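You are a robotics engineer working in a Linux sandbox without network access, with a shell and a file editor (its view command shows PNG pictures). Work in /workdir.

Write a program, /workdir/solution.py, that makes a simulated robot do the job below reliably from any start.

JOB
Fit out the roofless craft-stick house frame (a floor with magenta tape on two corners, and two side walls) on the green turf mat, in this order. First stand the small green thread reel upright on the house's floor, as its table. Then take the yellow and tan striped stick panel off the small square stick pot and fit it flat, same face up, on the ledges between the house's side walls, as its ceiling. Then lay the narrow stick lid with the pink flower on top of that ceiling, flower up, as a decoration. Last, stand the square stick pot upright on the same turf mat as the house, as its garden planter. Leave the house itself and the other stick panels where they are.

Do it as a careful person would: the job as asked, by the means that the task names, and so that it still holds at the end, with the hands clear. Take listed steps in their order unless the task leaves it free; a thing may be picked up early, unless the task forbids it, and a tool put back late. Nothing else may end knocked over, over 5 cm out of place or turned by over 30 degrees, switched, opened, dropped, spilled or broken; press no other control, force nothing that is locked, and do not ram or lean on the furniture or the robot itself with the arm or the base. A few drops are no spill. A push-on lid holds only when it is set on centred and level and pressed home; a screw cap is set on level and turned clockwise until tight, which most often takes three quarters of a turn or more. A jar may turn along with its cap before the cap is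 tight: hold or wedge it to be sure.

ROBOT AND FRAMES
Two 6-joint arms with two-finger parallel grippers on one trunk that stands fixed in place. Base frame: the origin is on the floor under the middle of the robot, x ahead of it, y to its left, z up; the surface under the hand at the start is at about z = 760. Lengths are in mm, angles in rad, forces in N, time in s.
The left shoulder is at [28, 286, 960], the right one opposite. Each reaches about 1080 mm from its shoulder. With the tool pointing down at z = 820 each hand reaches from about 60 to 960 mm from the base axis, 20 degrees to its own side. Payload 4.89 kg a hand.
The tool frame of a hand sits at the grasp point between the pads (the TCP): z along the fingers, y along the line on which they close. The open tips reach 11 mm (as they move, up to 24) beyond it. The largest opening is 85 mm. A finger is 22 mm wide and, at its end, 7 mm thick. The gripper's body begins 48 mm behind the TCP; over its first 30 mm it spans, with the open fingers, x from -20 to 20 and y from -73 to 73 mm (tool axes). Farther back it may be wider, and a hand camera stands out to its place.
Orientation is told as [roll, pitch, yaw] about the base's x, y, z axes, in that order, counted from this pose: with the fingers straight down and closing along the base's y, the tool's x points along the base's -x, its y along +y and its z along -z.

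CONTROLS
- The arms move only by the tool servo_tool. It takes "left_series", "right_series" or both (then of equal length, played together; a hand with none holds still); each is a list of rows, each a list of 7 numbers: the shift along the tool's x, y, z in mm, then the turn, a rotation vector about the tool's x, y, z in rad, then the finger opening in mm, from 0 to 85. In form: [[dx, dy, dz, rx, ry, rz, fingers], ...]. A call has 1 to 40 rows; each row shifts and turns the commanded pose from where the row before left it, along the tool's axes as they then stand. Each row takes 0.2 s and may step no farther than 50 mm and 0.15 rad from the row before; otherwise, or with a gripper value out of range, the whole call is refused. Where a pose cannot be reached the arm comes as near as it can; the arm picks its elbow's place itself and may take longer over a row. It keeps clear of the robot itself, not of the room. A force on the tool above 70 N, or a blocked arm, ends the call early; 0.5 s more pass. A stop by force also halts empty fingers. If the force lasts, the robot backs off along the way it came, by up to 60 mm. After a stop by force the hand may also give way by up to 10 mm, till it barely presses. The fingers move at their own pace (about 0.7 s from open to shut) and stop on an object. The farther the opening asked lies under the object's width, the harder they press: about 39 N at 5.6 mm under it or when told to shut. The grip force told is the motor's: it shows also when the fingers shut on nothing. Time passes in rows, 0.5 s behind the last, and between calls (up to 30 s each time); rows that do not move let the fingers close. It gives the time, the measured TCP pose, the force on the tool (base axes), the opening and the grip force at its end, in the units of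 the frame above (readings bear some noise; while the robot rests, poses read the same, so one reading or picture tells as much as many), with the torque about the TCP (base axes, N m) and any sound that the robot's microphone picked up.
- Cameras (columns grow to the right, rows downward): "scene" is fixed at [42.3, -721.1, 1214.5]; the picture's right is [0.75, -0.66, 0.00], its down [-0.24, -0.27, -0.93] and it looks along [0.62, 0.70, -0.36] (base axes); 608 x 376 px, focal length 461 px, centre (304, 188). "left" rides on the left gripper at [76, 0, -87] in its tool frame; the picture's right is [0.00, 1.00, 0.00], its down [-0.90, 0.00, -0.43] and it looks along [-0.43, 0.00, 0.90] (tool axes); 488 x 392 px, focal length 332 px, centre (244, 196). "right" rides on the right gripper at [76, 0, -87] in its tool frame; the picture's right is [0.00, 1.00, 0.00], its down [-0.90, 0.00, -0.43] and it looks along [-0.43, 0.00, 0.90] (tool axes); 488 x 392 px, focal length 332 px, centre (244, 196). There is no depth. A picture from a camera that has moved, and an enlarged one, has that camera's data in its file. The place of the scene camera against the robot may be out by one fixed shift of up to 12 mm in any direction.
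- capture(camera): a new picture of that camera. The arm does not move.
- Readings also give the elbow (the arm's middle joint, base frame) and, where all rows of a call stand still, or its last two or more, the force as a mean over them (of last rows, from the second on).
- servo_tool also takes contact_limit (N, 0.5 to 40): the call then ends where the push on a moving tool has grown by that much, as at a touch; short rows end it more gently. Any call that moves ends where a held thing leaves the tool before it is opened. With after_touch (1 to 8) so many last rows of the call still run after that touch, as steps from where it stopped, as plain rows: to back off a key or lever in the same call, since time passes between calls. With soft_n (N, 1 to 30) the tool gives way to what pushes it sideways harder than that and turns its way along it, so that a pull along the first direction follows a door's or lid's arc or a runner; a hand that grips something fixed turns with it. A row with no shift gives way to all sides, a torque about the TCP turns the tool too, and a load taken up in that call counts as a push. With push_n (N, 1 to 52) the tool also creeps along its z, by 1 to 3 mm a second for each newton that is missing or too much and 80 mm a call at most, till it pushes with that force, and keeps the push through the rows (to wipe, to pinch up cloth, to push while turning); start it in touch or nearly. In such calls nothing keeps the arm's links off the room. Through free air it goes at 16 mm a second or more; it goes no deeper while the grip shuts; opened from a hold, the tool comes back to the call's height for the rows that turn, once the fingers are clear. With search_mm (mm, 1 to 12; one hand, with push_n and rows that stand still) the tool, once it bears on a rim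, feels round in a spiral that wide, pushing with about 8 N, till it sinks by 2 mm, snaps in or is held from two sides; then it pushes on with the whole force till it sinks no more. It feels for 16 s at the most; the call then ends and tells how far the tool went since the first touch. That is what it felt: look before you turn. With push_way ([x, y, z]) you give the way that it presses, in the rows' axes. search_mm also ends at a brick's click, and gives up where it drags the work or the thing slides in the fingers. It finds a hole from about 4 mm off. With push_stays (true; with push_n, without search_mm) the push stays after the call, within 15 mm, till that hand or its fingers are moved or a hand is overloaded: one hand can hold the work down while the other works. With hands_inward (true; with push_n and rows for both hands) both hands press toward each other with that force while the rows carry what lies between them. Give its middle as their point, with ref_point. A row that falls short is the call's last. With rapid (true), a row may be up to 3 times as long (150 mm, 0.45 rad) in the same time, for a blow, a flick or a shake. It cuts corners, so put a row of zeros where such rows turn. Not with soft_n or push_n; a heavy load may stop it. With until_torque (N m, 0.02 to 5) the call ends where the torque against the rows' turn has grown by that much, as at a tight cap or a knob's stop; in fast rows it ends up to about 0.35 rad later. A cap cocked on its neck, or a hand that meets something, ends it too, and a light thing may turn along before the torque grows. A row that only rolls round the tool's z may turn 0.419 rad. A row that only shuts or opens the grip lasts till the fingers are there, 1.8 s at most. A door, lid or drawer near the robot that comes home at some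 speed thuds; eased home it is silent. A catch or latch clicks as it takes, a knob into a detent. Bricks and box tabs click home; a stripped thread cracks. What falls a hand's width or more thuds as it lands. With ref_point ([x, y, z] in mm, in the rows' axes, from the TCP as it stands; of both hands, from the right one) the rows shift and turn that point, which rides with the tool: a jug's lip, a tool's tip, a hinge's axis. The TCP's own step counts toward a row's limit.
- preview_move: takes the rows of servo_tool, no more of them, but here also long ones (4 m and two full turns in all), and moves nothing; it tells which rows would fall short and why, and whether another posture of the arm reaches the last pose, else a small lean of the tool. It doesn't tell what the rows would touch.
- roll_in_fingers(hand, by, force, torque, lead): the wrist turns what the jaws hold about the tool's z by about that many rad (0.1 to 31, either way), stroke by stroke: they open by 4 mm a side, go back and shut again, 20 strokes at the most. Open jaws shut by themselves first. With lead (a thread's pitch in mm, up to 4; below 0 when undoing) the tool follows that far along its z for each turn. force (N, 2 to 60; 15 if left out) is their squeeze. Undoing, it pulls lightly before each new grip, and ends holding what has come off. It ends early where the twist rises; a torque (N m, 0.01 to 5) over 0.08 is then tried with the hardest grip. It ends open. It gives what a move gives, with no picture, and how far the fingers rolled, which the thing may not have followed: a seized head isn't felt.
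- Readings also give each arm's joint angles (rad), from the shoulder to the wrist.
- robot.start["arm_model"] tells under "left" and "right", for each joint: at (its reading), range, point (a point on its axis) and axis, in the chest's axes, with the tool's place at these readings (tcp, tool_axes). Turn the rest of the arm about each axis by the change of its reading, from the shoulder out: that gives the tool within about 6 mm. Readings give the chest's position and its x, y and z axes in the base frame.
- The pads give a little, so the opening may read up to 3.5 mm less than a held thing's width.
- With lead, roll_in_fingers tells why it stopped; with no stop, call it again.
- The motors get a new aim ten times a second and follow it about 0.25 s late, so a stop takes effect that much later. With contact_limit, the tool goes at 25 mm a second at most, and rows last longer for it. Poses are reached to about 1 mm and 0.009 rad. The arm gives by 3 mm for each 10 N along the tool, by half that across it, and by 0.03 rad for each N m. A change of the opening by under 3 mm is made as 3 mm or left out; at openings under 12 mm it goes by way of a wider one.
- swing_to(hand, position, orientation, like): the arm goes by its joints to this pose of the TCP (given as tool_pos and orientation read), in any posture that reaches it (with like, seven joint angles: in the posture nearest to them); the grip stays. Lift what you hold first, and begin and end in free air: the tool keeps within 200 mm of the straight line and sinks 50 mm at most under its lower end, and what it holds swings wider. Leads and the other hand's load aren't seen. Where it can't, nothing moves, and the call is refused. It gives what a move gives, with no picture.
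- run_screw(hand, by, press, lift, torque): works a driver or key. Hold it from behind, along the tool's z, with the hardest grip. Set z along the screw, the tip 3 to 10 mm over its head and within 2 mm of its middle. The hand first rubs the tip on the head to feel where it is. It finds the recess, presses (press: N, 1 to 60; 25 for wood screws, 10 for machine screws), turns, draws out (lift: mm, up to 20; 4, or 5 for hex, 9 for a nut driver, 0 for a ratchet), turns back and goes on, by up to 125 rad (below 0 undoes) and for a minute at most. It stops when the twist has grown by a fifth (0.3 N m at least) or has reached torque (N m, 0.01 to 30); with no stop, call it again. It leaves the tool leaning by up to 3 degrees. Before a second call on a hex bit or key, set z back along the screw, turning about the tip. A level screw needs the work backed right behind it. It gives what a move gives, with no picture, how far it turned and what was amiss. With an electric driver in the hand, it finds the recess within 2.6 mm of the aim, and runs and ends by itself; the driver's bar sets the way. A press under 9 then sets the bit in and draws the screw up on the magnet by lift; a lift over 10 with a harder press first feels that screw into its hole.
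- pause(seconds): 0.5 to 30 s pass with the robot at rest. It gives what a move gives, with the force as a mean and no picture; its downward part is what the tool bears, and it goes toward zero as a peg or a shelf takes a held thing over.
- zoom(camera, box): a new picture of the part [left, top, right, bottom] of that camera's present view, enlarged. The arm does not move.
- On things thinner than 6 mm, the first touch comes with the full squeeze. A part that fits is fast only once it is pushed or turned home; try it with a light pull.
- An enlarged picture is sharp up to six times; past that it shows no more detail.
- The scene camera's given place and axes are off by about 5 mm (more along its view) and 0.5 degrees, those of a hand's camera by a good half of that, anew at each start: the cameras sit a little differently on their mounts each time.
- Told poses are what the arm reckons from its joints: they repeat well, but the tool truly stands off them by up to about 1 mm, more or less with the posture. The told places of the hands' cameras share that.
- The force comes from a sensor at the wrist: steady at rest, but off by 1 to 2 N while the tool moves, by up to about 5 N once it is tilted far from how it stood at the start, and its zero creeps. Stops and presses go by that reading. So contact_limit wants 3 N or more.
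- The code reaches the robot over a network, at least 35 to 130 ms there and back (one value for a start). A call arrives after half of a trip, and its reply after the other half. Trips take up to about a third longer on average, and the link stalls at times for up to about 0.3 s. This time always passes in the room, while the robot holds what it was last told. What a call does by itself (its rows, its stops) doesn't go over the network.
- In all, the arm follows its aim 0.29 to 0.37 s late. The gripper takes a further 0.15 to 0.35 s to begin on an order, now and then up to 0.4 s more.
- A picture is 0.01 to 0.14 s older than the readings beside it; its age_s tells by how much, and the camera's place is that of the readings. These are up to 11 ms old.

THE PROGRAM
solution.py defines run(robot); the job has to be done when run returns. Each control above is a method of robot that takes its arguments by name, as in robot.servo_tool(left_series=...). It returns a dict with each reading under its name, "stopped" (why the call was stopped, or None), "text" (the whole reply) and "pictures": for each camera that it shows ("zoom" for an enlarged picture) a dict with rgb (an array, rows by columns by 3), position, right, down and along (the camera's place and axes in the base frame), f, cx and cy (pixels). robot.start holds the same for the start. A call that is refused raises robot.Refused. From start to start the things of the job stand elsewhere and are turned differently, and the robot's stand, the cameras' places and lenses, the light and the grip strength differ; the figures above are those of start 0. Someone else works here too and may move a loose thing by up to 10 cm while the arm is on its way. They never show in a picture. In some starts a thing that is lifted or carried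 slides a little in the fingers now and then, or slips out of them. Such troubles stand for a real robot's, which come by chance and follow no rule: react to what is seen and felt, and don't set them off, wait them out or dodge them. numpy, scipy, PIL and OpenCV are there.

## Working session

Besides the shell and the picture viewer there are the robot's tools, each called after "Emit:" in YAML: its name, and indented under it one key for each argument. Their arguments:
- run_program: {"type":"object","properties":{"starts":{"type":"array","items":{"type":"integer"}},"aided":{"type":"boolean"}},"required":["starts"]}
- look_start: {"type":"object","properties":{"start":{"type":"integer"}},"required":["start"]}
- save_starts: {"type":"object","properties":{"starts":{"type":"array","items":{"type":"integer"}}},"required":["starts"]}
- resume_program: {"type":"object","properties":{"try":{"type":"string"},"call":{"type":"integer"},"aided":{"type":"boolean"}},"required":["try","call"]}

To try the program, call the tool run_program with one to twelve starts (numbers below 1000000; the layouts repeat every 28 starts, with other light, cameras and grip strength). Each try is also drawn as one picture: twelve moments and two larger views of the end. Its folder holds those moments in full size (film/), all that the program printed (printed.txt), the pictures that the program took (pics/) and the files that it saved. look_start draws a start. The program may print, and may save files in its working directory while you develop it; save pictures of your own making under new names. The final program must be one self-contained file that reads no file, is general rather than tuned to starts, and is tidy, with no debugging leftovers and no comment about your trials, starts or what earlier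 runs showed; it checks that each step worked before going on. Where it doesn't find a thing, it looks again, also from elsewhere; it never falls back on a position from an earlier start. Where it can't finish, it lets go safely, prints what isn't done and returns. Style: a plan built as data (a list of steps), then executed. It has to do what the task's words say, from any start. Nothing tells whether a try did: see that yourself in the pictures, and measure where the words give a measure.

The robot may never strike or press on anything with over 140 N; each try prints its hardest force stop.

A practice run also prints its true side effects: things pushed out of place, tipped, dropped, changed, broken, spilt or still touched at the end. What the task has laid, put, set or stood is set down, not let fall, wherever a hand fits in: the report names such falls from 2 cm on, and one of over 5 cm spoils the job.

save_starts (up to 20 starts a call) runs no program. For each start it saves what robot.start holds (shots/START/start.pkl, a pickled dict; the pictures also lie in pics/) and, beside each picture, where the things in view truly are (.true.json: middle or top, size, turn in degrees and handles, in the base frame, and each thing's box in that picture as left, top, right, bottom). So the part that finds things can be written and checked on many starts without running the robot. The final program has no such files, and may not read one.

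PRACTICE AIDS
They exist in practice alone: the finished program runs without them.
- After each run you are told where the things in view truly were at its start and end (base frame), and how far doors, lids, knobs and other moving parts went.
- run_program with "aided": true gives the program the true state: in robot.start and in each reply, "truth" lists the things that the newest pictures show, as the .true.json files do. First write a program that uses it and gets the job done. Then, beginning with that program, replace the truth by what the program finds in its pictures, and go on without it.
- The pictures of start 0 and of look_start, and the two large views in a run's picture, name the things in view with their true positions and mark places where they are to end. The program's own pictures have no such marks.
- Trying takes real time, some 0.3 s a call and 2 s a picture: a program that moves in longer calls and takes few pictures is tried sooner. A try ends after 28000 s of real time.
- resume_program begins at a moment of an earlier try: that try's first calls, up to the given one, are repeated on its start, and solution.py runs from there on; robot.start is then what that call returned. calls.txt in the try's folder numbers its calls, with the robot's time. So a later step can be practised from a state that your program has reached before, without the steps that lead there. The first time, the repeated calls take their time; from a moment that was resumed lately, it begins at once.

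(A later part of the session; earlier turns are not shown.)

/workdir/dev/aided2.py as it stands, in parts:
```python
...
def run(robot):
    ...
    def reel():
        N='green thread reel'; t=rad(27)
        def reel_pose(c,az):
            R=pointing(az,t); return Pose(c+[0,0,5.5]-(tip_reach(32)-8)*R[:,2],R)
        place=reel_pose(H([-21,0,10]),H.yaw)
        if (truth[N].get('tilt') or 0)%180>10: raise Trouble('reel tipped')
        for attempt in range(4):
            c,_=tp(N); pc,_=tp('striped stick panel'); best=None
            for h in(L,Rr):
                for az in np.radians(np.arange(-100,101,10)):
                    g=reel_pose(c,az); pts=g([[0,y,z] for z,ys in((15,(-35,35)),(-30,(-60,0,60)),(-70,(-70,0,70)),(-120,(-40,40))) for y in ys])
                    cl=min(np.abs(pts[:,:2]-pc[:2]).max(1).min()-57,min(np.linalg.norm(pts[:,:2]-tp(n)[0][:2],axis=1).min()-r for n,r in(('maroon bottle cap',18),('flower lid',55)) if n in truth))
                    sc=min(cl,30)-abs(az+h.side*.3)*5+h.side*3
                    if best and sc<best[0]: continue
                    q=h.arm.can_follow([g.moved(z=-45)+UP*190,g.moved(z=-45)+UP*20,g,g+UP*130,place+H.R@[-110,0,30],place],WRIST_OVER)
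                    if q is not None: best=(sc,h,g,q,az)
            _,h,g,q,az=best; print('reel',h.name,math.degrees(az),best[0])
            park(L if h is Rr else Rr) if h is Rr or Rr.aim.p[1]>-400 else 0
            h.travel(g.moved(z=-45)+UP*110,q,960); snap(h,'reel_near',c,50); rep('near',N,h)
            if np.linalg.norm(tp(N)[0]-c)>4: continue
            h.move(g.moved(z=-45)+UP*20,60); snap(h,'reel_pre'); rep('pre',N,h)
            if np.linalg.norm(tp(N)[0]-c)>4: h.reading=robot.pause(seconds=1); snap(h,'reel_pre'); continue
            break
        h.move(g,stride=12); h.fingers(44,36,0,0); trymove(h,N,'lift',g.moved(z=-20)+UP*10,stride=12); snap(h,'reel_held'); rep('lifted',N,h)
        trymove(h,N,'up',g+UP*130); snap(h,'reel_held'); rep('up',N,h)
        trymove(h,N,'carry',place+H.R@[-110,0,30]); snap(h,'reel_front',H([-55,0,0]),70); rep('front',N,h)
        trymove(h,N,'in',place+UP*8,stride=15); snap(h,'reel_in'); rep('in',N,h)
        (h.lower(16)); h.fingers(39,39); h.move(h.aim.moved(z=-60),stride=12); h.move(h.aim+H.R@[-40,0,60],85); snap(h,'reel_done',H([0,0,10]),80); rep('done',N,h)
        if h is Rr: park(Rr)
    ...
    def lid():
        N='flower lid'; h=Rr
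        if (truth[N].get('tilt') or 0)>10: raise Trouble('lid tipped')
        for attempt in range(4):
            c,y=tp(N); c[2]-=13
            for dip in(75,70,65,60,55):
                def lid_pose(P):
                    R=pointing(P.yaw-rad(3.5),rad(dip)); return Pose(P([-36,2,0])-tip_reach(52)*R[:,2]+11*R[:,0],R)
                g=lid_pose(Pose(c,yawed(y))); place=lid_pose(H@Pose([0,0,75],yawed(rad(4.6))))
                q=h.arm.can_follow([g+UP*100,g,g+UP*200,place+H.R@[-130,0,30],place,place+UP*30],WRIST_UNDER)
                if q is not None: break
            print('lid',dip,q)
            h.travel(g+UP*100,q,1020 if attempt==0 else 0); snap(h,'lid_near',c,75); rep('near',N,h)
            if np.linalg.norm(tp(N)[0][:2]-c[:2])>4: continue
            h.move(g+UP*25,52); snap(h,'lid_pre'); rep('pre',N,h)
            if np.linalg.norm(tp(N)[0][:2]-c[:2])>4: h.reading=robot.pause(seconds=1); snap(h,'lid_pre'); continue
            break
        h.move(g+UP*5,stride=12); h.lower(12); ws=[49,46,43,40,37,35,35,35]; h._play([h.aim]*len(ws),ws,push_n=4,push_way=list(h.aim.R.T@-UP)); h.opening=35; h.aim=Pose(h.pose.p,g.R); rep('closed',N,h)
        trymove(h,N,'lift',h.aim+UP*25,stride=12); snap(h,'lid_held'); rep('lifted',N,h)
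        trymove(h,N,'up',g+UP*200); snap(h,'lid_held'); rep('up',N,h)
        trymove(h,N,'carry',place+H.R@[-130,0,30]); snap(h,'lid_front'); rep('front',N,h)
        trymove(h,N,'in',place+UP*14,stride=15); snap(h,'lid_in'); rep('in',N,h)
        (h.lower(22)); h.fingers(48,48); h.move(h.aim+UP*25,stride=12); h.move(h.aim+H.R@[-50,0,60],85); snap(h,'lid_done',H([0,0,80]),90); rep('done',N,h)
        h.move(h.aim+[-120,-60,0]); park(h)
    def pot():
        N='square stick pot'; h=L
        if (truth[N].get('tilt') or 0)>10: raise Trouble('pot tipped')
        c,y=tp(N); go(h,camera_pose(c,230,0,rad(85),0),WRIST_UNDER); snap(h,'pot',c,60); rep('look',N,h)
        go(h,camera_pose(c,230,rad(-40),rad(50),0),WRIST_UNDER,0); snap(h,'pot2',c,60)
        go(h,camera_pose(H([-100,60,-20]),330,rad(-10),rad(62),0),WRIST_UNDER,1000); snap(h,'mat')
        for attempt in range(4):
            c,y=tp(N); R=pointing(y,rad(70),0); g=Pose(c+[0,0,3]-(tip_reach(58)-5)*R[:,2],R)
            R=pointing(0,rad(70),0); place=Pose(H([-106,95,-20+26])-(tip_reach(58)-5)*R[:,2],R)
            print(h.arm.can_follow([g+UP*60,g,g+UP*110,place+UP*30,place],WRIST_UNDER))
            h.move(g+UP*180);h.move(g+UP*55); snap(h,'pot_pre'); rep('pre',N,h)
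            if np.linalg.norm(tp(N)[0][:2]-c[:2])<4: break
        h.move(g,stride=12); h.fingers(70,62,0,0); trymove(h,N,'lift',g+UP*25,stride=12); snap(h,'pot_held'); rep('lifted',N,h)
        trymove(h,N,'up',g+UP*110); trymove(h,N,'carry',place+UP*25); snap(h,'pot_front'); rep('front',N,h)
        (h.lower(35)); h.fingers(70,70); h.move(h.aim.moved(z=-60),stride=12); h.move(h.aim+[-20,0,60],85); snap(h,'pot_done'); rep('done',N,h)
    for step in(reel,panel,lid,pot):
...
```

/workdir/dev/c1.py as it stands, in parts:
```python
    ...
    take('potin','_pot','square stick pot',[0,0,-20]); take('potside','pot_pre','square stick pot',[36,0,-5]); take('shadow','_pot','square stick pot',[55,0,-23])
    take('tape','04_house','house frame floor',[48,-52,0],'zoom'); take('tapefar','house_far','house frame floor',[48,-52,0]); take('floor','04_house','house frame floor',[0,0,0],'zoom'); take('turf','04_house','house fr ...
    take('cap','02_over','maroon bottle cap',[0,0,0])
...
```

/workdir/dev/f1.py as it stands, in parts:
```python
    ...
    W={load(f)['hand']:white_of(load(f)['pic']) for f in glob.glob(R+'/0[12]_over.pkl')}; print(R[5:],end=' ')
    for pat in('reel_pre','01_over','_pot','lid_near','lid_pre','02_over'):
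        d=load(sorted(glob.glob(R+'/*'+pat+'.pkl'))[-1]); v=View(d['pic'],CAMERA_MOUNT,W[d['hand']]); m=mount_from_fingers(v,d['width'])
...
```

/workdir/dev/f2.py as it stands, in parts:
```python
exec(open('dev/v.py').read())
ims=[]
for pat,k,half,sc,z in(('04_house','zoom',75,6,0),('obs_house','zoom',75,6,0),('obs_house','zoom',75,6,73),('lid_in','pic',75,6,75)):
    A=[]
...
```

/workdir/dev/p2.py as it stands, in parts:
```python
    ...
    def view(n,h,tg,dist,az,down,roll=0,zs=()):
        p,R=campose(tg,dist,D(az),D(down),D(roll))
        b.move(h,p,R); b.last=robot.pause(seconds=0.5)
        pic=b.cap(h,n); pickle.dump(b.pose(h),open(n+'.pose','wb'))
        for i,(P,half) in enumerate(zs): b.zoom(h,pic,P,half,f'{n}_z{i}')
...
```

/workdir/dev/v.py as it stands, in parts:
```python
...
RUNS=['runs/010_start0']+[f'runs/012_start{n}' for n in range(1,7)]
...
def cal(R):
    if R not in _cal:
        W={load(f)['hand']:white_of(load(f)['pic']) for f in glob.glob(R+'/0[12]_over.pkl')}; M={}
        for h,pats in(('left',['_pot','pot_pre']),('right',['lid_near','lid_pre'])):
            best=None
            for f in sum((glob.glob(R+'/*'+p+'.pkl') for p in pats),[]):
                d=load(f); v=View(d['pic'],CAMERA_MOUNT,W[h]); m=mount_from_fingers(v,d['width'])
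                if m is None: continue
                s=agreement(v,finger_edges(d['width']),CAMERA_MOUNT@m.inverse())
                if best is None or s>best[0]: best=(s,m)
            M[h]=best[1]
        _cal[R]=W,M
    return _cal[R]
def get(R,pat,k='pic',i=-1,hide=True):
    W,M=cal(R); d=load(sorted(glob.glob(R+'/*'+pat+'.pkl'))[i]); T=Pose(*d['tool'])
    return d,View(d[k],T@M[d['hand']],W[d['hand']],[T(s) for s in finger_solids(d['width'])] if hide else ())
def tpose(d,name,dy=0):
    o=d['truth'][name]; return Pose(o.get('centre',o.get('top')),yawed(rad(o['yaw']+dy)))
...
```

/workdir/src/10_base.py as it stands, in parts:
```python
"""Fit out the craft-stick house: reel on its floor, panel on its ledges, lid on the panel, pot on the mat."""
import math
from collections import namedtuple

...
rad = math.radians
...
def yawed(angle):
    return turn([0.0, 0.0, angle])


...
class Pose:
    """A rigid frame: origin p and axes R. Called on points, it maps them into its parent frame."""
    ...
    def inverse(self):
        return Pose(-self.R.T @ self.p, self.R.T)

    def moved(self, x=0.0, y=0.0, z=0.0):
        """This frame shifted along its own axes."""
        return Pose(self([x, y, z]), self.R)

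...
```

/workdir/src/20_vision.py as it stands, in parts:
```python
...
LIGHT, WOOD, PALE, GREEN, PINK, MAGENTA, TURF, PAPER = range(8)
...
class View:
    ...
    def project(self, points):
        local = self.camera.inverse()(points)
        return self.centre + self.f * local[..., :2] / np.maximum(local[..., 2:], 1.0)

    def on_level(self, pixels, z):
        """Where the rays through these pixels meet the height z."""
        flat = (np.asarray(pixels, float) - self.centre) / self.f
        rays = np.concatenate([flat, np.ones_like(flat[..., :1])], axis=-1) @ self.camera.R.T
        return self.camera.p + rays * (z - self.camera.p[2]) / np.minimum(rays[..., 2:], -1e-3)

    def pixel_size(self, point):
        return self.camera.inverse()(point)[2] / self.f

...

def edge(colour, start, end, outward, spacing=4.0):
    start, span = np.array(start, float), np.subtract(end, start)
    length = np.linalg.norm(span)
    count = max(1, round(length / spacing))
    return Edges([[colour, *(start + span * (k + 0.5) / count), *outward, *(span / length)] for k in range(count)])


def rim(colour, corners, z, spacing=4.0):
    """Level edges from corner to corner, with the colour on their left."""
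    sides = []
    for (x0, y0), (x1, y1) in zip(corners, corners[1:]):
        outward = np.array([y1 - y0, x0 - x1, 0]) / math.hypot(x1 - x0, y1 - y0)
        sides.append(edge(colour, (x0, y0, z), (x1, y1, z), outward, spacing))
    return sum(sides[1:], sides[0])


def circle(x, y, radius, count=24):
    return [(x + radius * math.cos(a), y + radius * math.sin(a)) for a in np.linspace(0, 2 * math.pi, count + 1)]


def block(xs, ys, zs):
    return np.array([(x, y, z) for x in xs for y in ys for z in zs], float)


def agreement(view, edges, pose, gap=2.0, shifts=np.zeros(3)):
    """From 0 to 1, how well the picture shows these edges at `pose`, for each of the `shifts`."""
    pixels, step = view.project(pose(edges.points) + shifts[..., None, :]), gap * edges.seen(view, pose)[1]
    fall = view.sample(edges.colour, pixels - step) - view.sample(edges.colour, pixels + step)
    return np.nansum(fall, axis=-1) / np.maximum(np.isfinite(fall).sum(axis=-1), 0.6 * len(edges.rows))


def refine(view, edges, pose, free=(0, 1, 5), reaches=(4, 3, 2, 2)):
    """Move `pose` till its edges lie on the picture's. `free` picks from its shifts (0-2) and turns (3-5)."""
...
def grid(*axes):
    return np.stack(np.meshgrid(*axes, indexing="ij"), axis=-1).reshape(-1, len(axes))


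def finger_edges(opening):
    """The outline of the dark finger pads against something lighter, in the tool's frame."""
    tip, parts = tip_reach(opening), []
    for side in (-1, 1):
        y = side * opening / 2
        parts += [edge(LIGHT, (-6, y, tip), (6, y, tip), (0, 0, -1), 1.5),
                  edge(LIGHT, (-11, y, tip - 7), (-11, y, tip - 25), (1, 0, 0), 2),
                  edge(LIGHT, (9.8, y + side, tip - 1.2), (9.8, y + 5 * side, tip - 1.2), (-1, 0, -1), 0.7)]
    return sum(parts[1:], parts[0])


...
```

View /workdir/view/a.png

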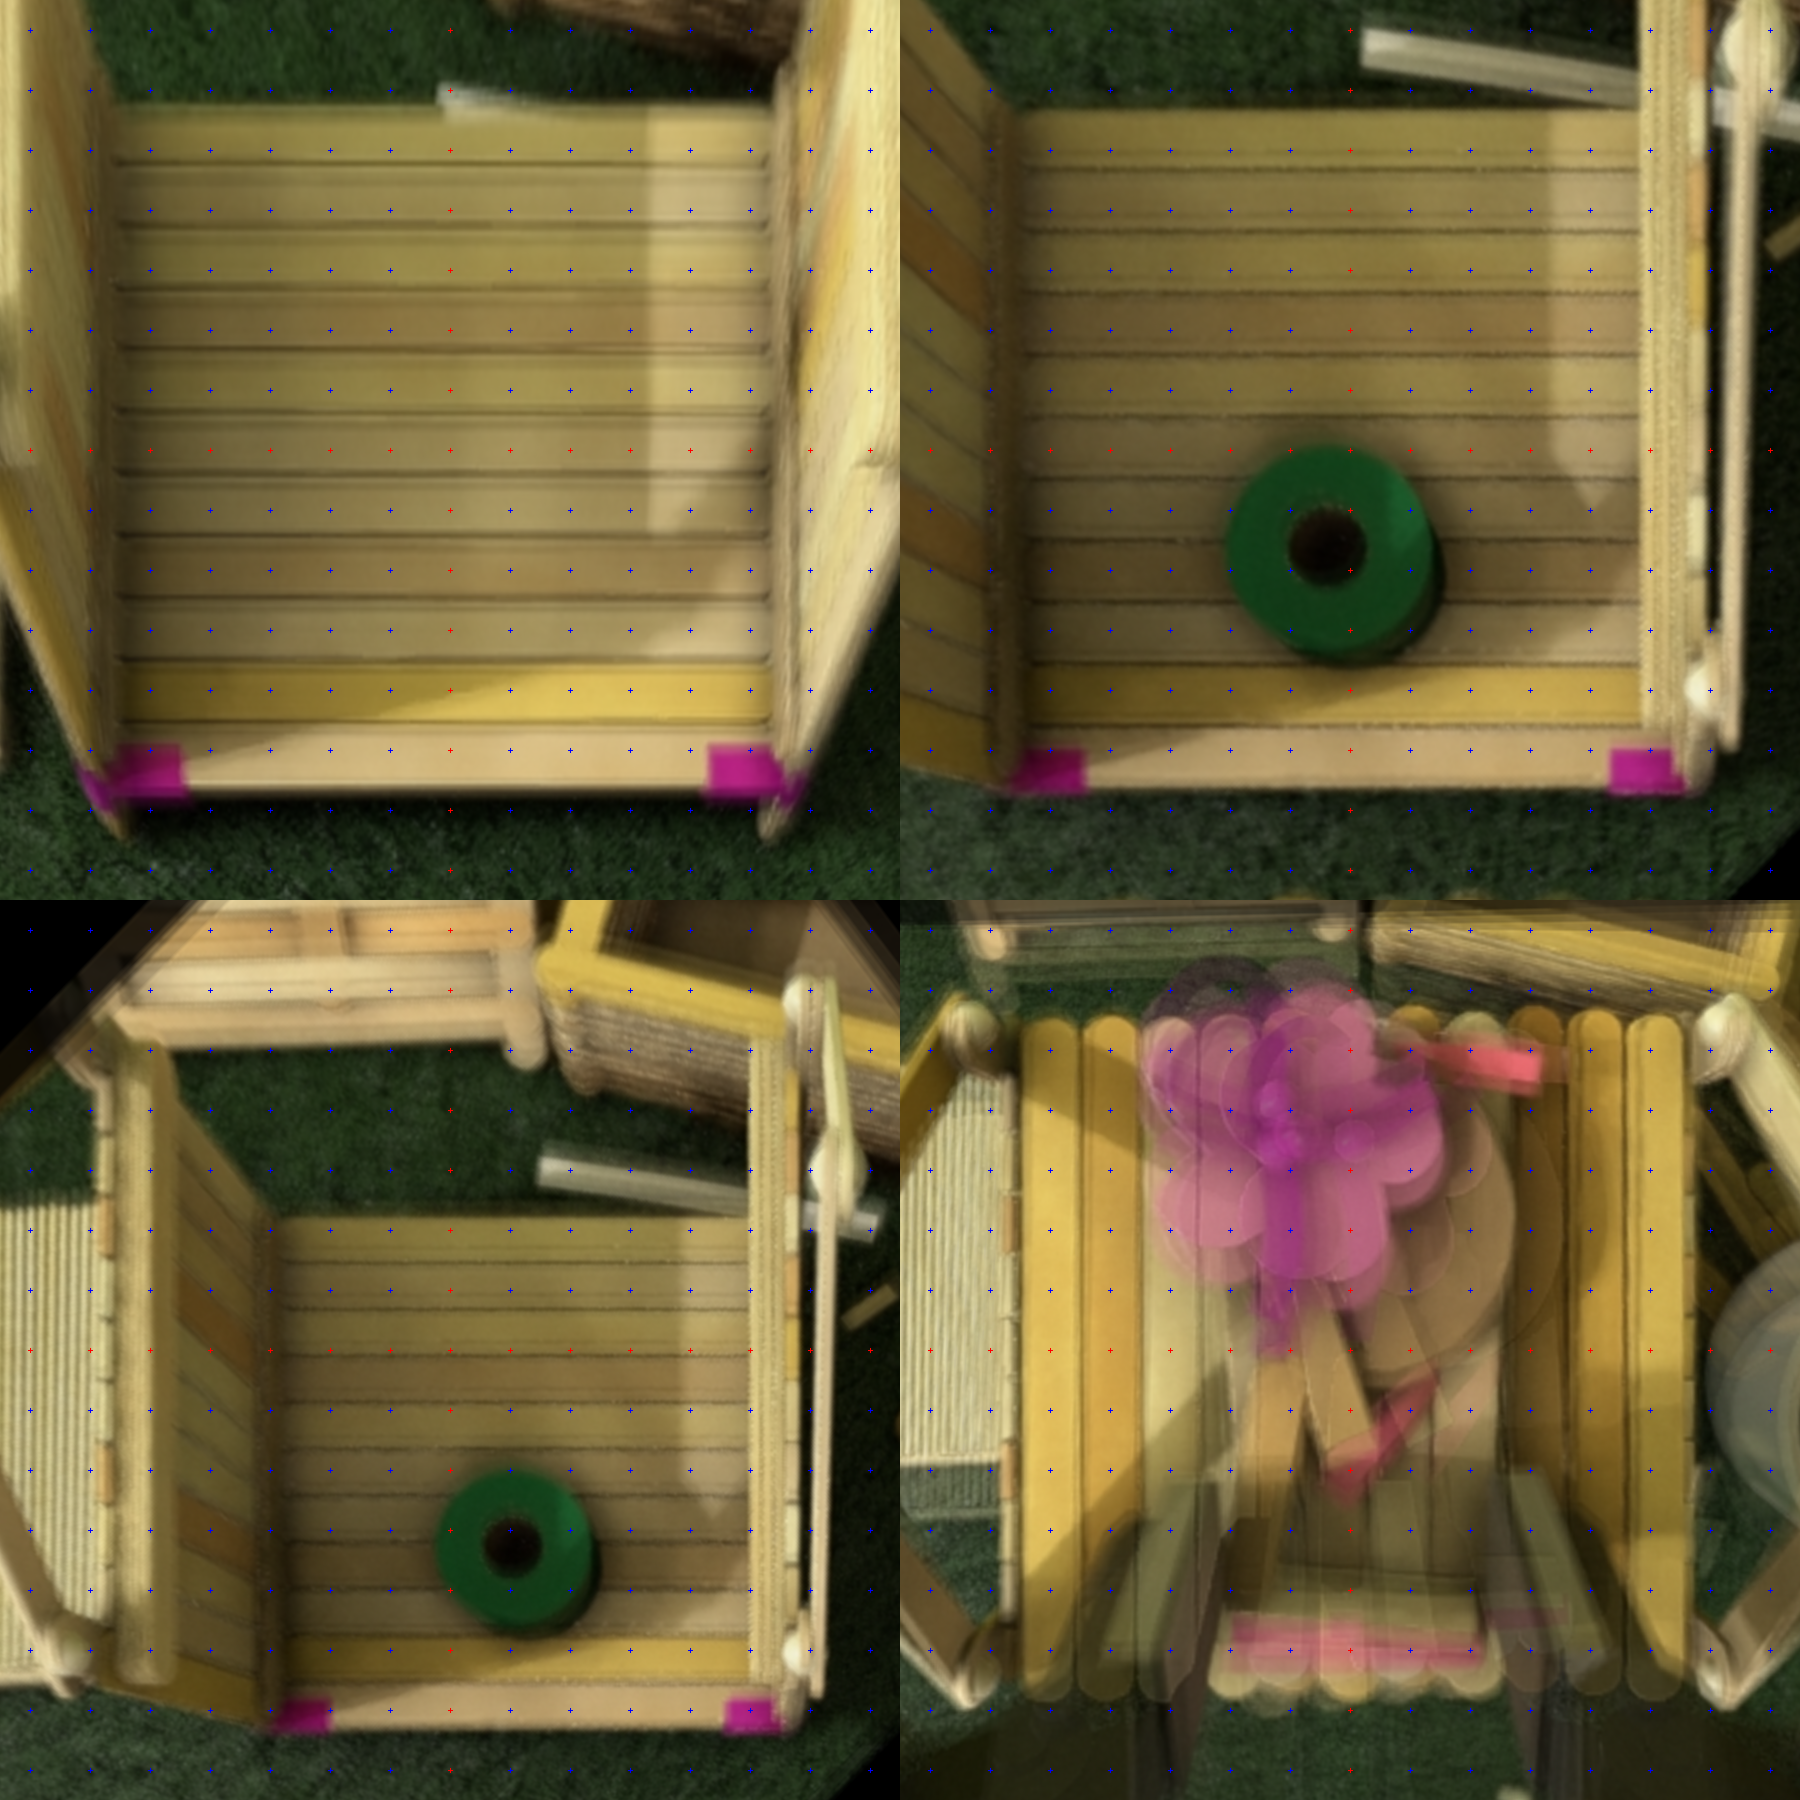

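```bash
cd /workdir && cat > src/25_things.py <<'EOF'


# ---------------------------------------------------------------- the things of the job

TABLE_Z = 760.0
FLOOR_OVER_MAT = 20.0
CEILING_OVER_FLOOR = 75.0
PANEL_ON_POT = 49.0


def prism(corners, bottom, top):
    return np.array([(x, y, z) for x, y in corners for z in (bottom, top)], float)


def silhouette(colour, solid):
    """For a convex solid, a function that gives the edges of its outline in a view."""
    def edges(view, pose):
        corners = solid[cv2.convexHull(view.project(pose(solid)).astype(np.float32), returnPoints=False)[:, 0]]
        eye = pose.inverse()(view.camera.p)
        sides = []
        for start, end in zip(corners, np.roll(corners, -1, axis=0)):
            normal = np.cross(end - start, start - eye)
            normal *= np.sign(normal @ (start - solid.mean(axis=0))) / np.linalg.norm(normal)
            sides.append(edge(colour, start, end, normal))
        return joined(sides)
    return edges


# A thing's frame has its origin on the face that it rests on; the panel's lies on its top face.
# `key` is the middle of its largest patch of `colour`, and `radius` the size of that patch.
Thing = namedtuple("Thing", "name colour key radius yaws edges solid")

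REEL_SOLID = prism(circle(0, 0, 16)[1:], 0, 20)
REEL_EDGES = rim(GREEN, circle(0, 0, 16), 20) + rim(GREEN, circle(0, 0, 6.2, 12)[::-1], 20)
REEL = Thing("reel", GREEN, (0, 0, 16), 16, [0], lambda view, pose: REEL_EDGES, REEL_SOLID)

PANEL_STRIPES = joined([edge(PALE, (-50, y, 0), (50, y, 0), (0, side, 0), 6)
                        for y, side in ((35, 1), (15, -1), (-15, 1), (-25, -1))])
PANEL_OUTLINE = joined([edge(WOOD, (-50, 55 * s, 0), (50, 55 * s, 0), (0, s, 0), 6) for s in (-1, 1)]
                       + [edge(WOOD, (56.3 * s, -55, 0), (56.3 * s, 55, 0), (s, 0, 0), 10) for s in (-1, 1)])
PANEL_EDGES = PANEL_STRIPES + PANEL_OUTLINE
PANEL = Thing("panel", WOOD, (0, 0, 0), 55, np.radians(range(0, 360, 5)), lambda view, pose: PANEL_EDGES,
              block((-57, 57), (-55, 55), (-4, 0)))

LID_MARKS = joined([rim(PINK, circle(29.5 + 14.7 * math.cos(a), 7.8 + 14.7 * math.sin(a), 6.7, 4, a - 1.3, 2.6), 20)
                    for a in np.radians(range(-20, 340, 72))]
                   + [edge(PINK, (-44 + 2 * s, -17, 3), (-42.2 + 2 * s, 16, 3), (s, 0, 0)) for s in (-1, 1)])
LID_EDGES = LID_MARKS + rim(WOOD, [(5, 19.4), (-22, 17.5)], 2) + rim(WOOD, [(-38, -20), (30, -23.6)], 2)
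LID = Thing("lid", PINK, (29.5, 7.8, 20), 16, np.radians(range(0, 360, 5)), lambda view, pose: LID_EDGES,
            np.r_[block((-51, 49), (-24, 20), (0,)), prism(circle(29.5, 7.8, 21, 8), 18, 26)])

POT_RIM = np.array([(28.2, 36.2), (-27.5, 29.5), (-28.2, -36.2), (27.5, -29.5)])
POT_SOLID = np.r_[prism(POT_RIM, 36, 45), prism(0.93 * POT_RIM, 0, 1)]
POT = Thing("pot", WOOD, (0, 0, 30), 31, np.radians(range(-90, 90, 6)), silhouette(WOOD, POT_SOLID), POT_SOLID)

# The house's frame lies in the middle of its floor, x leading in from the side with the tapes.
HOUSE_FRONT = joined([edge(MAGENTA, (-55.5, 43.7 * s, 0), (-51, 43.7 * s, 0), (0, -s, 0), 0.5) for s in (-1, 1)]
                     + [edge(MAGENTA, (-49.8, 45 * s, 0), (-49.8, 51 * s, 0), (1, 0, 0), 2) for s in (-1, 1)]
                     + [edge(LIGHT, (-56.6, -40, 0), (-56.6, 40, 0), (-1, 0, 0))])
HOUSE_EDGES = HOUSE_FRONT + edge(WOOD, (56.7, -45, 0), (56.7, 45, 0), (1, 0, 0))
TAPE = (-53.0, 49.5)

NEAR_SHIFTS = grid(np.arange(-10, 10.1, 2.5), np.arange(-10, 10.1, 2.5), [0])


def settled(view, edges, guess, free=(0, 1, 5), shifts=NEAR_SHIFTS, least=0.4):
    """The pose close to `guess` at which the picture shows these edges, or None."""
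    pose = refine(view, edges, guess + shifts[agreement(view, edges, guess, 2.5, shifts).argmax()], free)
    return pose if agreement(view, edges, pose) > least else None


def spot(view, thing, level, near=None, within=math.inf, least=0.5):
    """The pose of the thing if the picture shows it resting at this level, else None."""
    best_score, best = least, None
    for centre, radius in view.patches(thing.colour):
        key = view.on_level(centre, level + thing.key[2])
        if not 0.6 < radius * view.pixel_size(key) / thing.radius < 1.6:
            continue
        if near is not None and np.linalg.norm((key - near)[:2]) > within:
            continue
        guesses = []
        for yaw in thing.yaws:
            pose = Pose(key, yawed(yaw)).moved(*-np.array(thing.key))
            scores = agreement(view, thing.edges(view, pose), pose, 2.5, NEAR_SHIFTS)
            guesses.append((scores.max(), pose + NEAR_SHIFTS[scores.argmax()]))
        pose = max(guesses, key=lambda guess: guess[0])[1]
        pose = refine(view, thing.edges(view, pose), pose, (0, 1, 5) if len(thing.yaws) > 1 else (0, 1))
        score = agreement(view, thing.edges(view, pose), pose)
        if score > best_score:
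            best_score, best = score, pose
    return best


def spot_house(view):
    """The house's pose, from the pair of magenta patches that has its floor's edges about it; else None."""
    patches = [centre for centre, radius in view.patches(MAGENTA, 0.3) if radius < 0.025 * view.f]
    best_score, best = 0.3, None
    for pair in itertools.combinations(patches, 2):
        eye = view.camera.p
        rays = view.on_level(np.array(pair), eye[2] - 1) - eye
        right, left = sorted(eye + rays * 2 * TAPE[1] / np.linalg.norm(rays[0] - rays[1]), key=lambda p: p[1])
        pose = Pose((left + right) / 2, yawed(math.atan2(right[0] - left[0], left[1] - right[1]))).moved(x=-TAPE[0])
        if TABLE_Z < pose.p[2] < TABLE_Z + 200 and abs(pose.yaw) < rad(45):
            pose = refine(view, HOUSE_EDGES, pose, (0, 1, 2, 5), (6, 4, 3, 2.5))
            score = agreement(view, HOUSE_EDGES, pose)
            if score > best_score:
                best_score, best = score, pose
    return best
EOF
python - <<'EOF'
s=open('/workdir/src/20_vision.py').read()
s=s.replace("    return sum(sides[1:], sides[0])","    return joined(sides)").replace("    return sum(parts[1:], parts[0])","    return joined(parts)")
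s=s.replace('''def edge(colour,''','''def joined(parts):
    return sum(parts[1:], parts[0])


def edge(colour,''')
s=s.replace('''def circle(x, y, radius, count=24):
    return [(x + radius * math.cos(a), y + radius * math.sin(a)) for a in np.linspace(0, 2 * math.pi, count + 1)]''','''def circle(x, y, radius, count=24, start=0.0, span=2 * math.pi):
    return [(x + radius * math.cos(a), y + radius * math.sin(a)) for a in start + np.linspace(0, span, count + 1)]''')
open('/workdir/src/20_vision.py','w').write(s)
s=open('/workdir/src/10_base.py').read()
s=s.replace("import math\n","import itertools\nimport math\n")
open('/workdir/src/10_base.py','w').write(s)
EOF
cat >> dev/v.py <<'EOF'
def true_pose(d,thing):
    if thing is REEL: return Pose(tpose(d,'green thread reel').p-[0,0,10])
    if thing is LID: return tpose(d,'flower lid')@Pose([0,3.1,-13],yawed(rad(-6.3)))
    if thing is PANEL: return tpose(d,'striped stick panel',90)+[0,0,2]
    if thing is POT: return tpose(d,'square stick pot',90)@Pose([-1.1,3.1,-23])
    return Pose(tpose(d,'house frame floor').p,yawed(rad(4.5)))
EOF
cat > dev/f3.py <<'EOF'
exec(open('dev/v.py').read())
def show(P,T,sc,z=False):
    if P is None: return '        None         '
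    e=T.inverse()@P; return f'{e.p[0]:5.1f}{e.p[1]:5.1f}'+(f'{e.p[2]:5.1f}' if z else '')+f'{math.degrees(e.yaw):6.1f} {sc:.2f}'
for thing,pats in((REEL,['01_over','02_over','reel_near','reel_pre','reel_done','obs_house']),(PANEL,['01_over','_panel']),(LID,['02_over','lid_near','lid_pre','lid_done']),(POT,['_pot','pot2','pot_pre','pot_done'])):
    for pat in pats:
        t=time.time(); o=[]
        for R in RUNS:
            d,v=get(R,pat); T=true_pose(d,thing); P=spot(v,thing,T.p[2],least=.2); o.append(show(P,T,P and agreement(v,thing.edges(v,P),P)))
        print(f'{thing.name:5s} {pat:9s}','|'.join(o),round((time.time()-t)/7,2))
for pat,k in(('house_far','pic'),('04_house','pic'),('04_house','zoom'),('reel_front','zoom'),('obs_house','zoom')):
    o=[]
    for R in RUNS:
        d,v=get(R,pat,k); T=true_pose(d,None); P=spot_house(v); o.append(show(P,T,P and agreement(v,HOUSE_EDGES,P),True))
    print(f'{pat[:9]:9s} {k[0]}','|'.join(o))
EOF
python dev/f3.py
```

```text
reel  01_over    -1.9 -4.1   0.0 0.74|  1.3 -1.1   0.0 0.69|  0.2 -4.6   0.0 0.79|        None         |  3.8 -1.9   0.0 0.74|  0.8 -1.4   0.0 0.80|  3.8  2.4   0.0 0.66 0.39
reel  02_over     2.1 -2.3   0.0 0.73| -0.1 -3.3   0.0 0.66|        None         | -1.9 -0.1   0.0 0.75|        None         | -0.0 -1.1   0.0 0.61|  1.3 -1.2   0.0 0.64 0.04
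reel  reel_near   0.7 -1.2   0.0 0.84| -1.0 -0.2   0.0 0.87|  0.5  0.7   0.0 0.87|  0.2  0.0   0.0 0.86| -1.4 -0.5   0.0 0.87|  0.9 -0.1   0.0 0.84| -1.9 -0.4   0.0 0.83 0.05
reel  reel_pre    0.1 -0.2   0.0 0.92| -0.5  0.1   0.0 0.93|  0.2 -0.6   0.0 0.90|  0.1 -0.1   0.0 0.92| -0.7 -0.1   0.0 0.94|  1.3 -0.2   0.0 0.87| -1.1  0.3   0.0 0.92 0.05
reel  reel_done   1.1 -0.5   0.0 0.97| -0.8  0.2   0.0 0.92| -0.1  0.4   0.0 1.00|  0.3  0.4   0.0 1.00| -1.7  0.2   0.0 0.88|  1.0  0.9   0.0 1.00| -0.8 -0.7   0.0 0.86 0.05
reel  obs_house   0.3 -0.1   0.0 0.98| -1.0 -0.1   0.0 0.90| -0.5 -1.0   0.0 0.93|  0.4 -0.5   0.0 0.88| -0.0 -1.3   0.0 0.83|  1.6  0.1   0.0 0.92|  0.3  0.2   0.0 0.85 0.05
panel 01_over    -1.7 -2.1   0.4 0.68|  0.1 -0.1  -0.0 0.67| -0.6 -3.5  -0.2 0.74| -1.9 -1.4  -0.3 0.73|  1.2  0.1  -0.1 0.68| -0.2 -0.1  -0.1 0.71| -0.4  1.8   0.3 0.64 0.17
panel _panel     -0.2  0.2   0.0 0.82| -1.4  0.1   0.2 0.85| -0.2  0.7  -0.2 0.84| -0.8  0.3   0.0 0.85| -2.1 -0.6   0.0 0.85| -0.8  0.4   0.3 0.81| -1.4 -0.8   0.0 0.80 0.19
lid   02_over    -1.0 -0.7  -0.2 0.73| -0.5 -1.2  -1.7 0.82|  0.4  0.2   0.5 0.78| -1.1 -0.7  -0.0 0.74| -2.6  0.8  -0.1 0.76|  1.5 -0.4  -0.1 0.79| -1.7  2.2  -0.2 0.54 0.16
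lid   lid_near   -0.6  0.0   0.0 0.90| -0.6  0.6  -0.3 0.90|  0.1  0.3   0.1 0.89|  0.2 -0.2  -0.5 0.88| -1.4  0.4  -0.3 0.89| -0.0 -1.2   0.3 0.87| -0.6 -0.4   0.0 0.92 0.11
lid   lid_pre    -0.4 -0.2   0.4 0.87| -0.6  0.3   0.2 0.88|  0.2  0.3   0.5 0.87|  0.0 -0.1   0.1 0.89| -0.8  0.4   0.0 0.90| -0.7 -0.7   0.7 0.86| -0.7 -0.0   0.2 0.89 0.11
lid   lid_done   -0.5 -0.1   0.1 0.48| -0.6 -0.0  -0.5 0.46|  0.3  1.5   0.1 0.47| -0.3 -0.7  -0.6 0.46|  0.3  0.4  -0.8 0.46|  0.8  0.3  -0.3 0.46| -0.5  0.3  -0.4 0.49 0.11
pot   _pot       -0.5  0.7  -1.2 0.80|  0.4  1.2  -1.3 0.79|  0.5  0.4  -1.9 0.74| -0.7  0.7  -1.6 0.80|  0.5  1.2  -1.4 0.77| -1.3  0.8   0.3 0.58| -0.2  1.8  -1.0 0.81 0.1
pot   pot2       -1.8  2.0  -0.9 0.93| -0.6  2.2  -0.9 0.93| -1.1  1.2  -0.7 0.90| -1.7  2.1  -0.8 0.92|  0.3  1.8  -0.6 0.92| -0.5  2.4  -0.2 0.84| -0.5  2.7  -0.0 0.93 0.12
pot   pot_pre     0.3  3.1  -1.1 0.94|  0.4  2.5  -0.5 0.95|  0.7  2.4  -1.4 0.90|  0.8  2.3  -1.1 0.93|  0.1  1.9  -0.7 0.93|  1.3  2.3  -1.2 0.79|  0.2  2.4  -0.3 0.96 0.12
pot   pot_done    1.6  5.0 177.6 0.50|  3.1  3.1 178.7 0.49|105.2-55.1-179.3 0.26|  2.0  4.7 178.2 0.50|  2.0  3.2 178.9 0.50|  2.5  3.7 178.9 0.50|        None          0.17
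house_far p  -6.3  1.7  7.9  -0.1 0.66| -5.3  1.6  8.1   0.0 0.68| -5.5 -1.8  5.7  -0.1 0.75| -4.6 -0.0  4.0  -0.0 0.85| -2.9  0.3  7.3   0.2 0.78| -5.3  1.3  7.2   0.3 0.78| -4.0  3.1  7.7   0.2 0.69
04_house  p  -2.7  0.8  6.2   0.1 0.85| -3.4  0.4  4.5   0.2 0.86| -1.5  1.5  3.6   0.1 0.89| -1.3  0.7  3.2  -0.1 0.89| -1.7  0.2  1.1   0.1 0.86| -1.3  1.4  4.0   0.3 0.85| -3.7 -0.2  3.8   0.1 0.80
04_house  z  -1.0  0.9  4.1   0.3 0.94| -1.3  0.3  1.8   0.2 0.95| -0.5  1.4  1.9   0.0 0.97| -0.5  0.7  2.0  -0.0 0.94| -1.0  0.6  0.2   0.5 0.95| -0.5  1.5  2.8   0.4 0.92| -1.6 -0.3  1.1   0.2 0.94
reel_fron z  -1.4  0.1  2.6  -0.2 0.86| -1.7  0.8  0.7   0.5 0.83| -0.5  0.9  1.1  -0.0 0.87| -0.3  0.3  0.4  -0.1 0.87| -0.1  0.4 -0.6   0.5 0.89|  0.0  1.0  2.1   0.3 0.87| -1.6  0.6 -0.1   0.7 0.84
obs_house z   0.1  1.1  2.1   0.2 0.84| -0.9  0.9  1.1   0.4 0.83|  0.3  0.3  0.7   0.3 0.83|  0.0 -0.1  2.5   0.3 0.84| -0.1 -0.4  2.6   0.4 0.83|  1.6  0.2  5.3   0.4 0.84|  0.2  0.2  2.4   0.4 0.84
```

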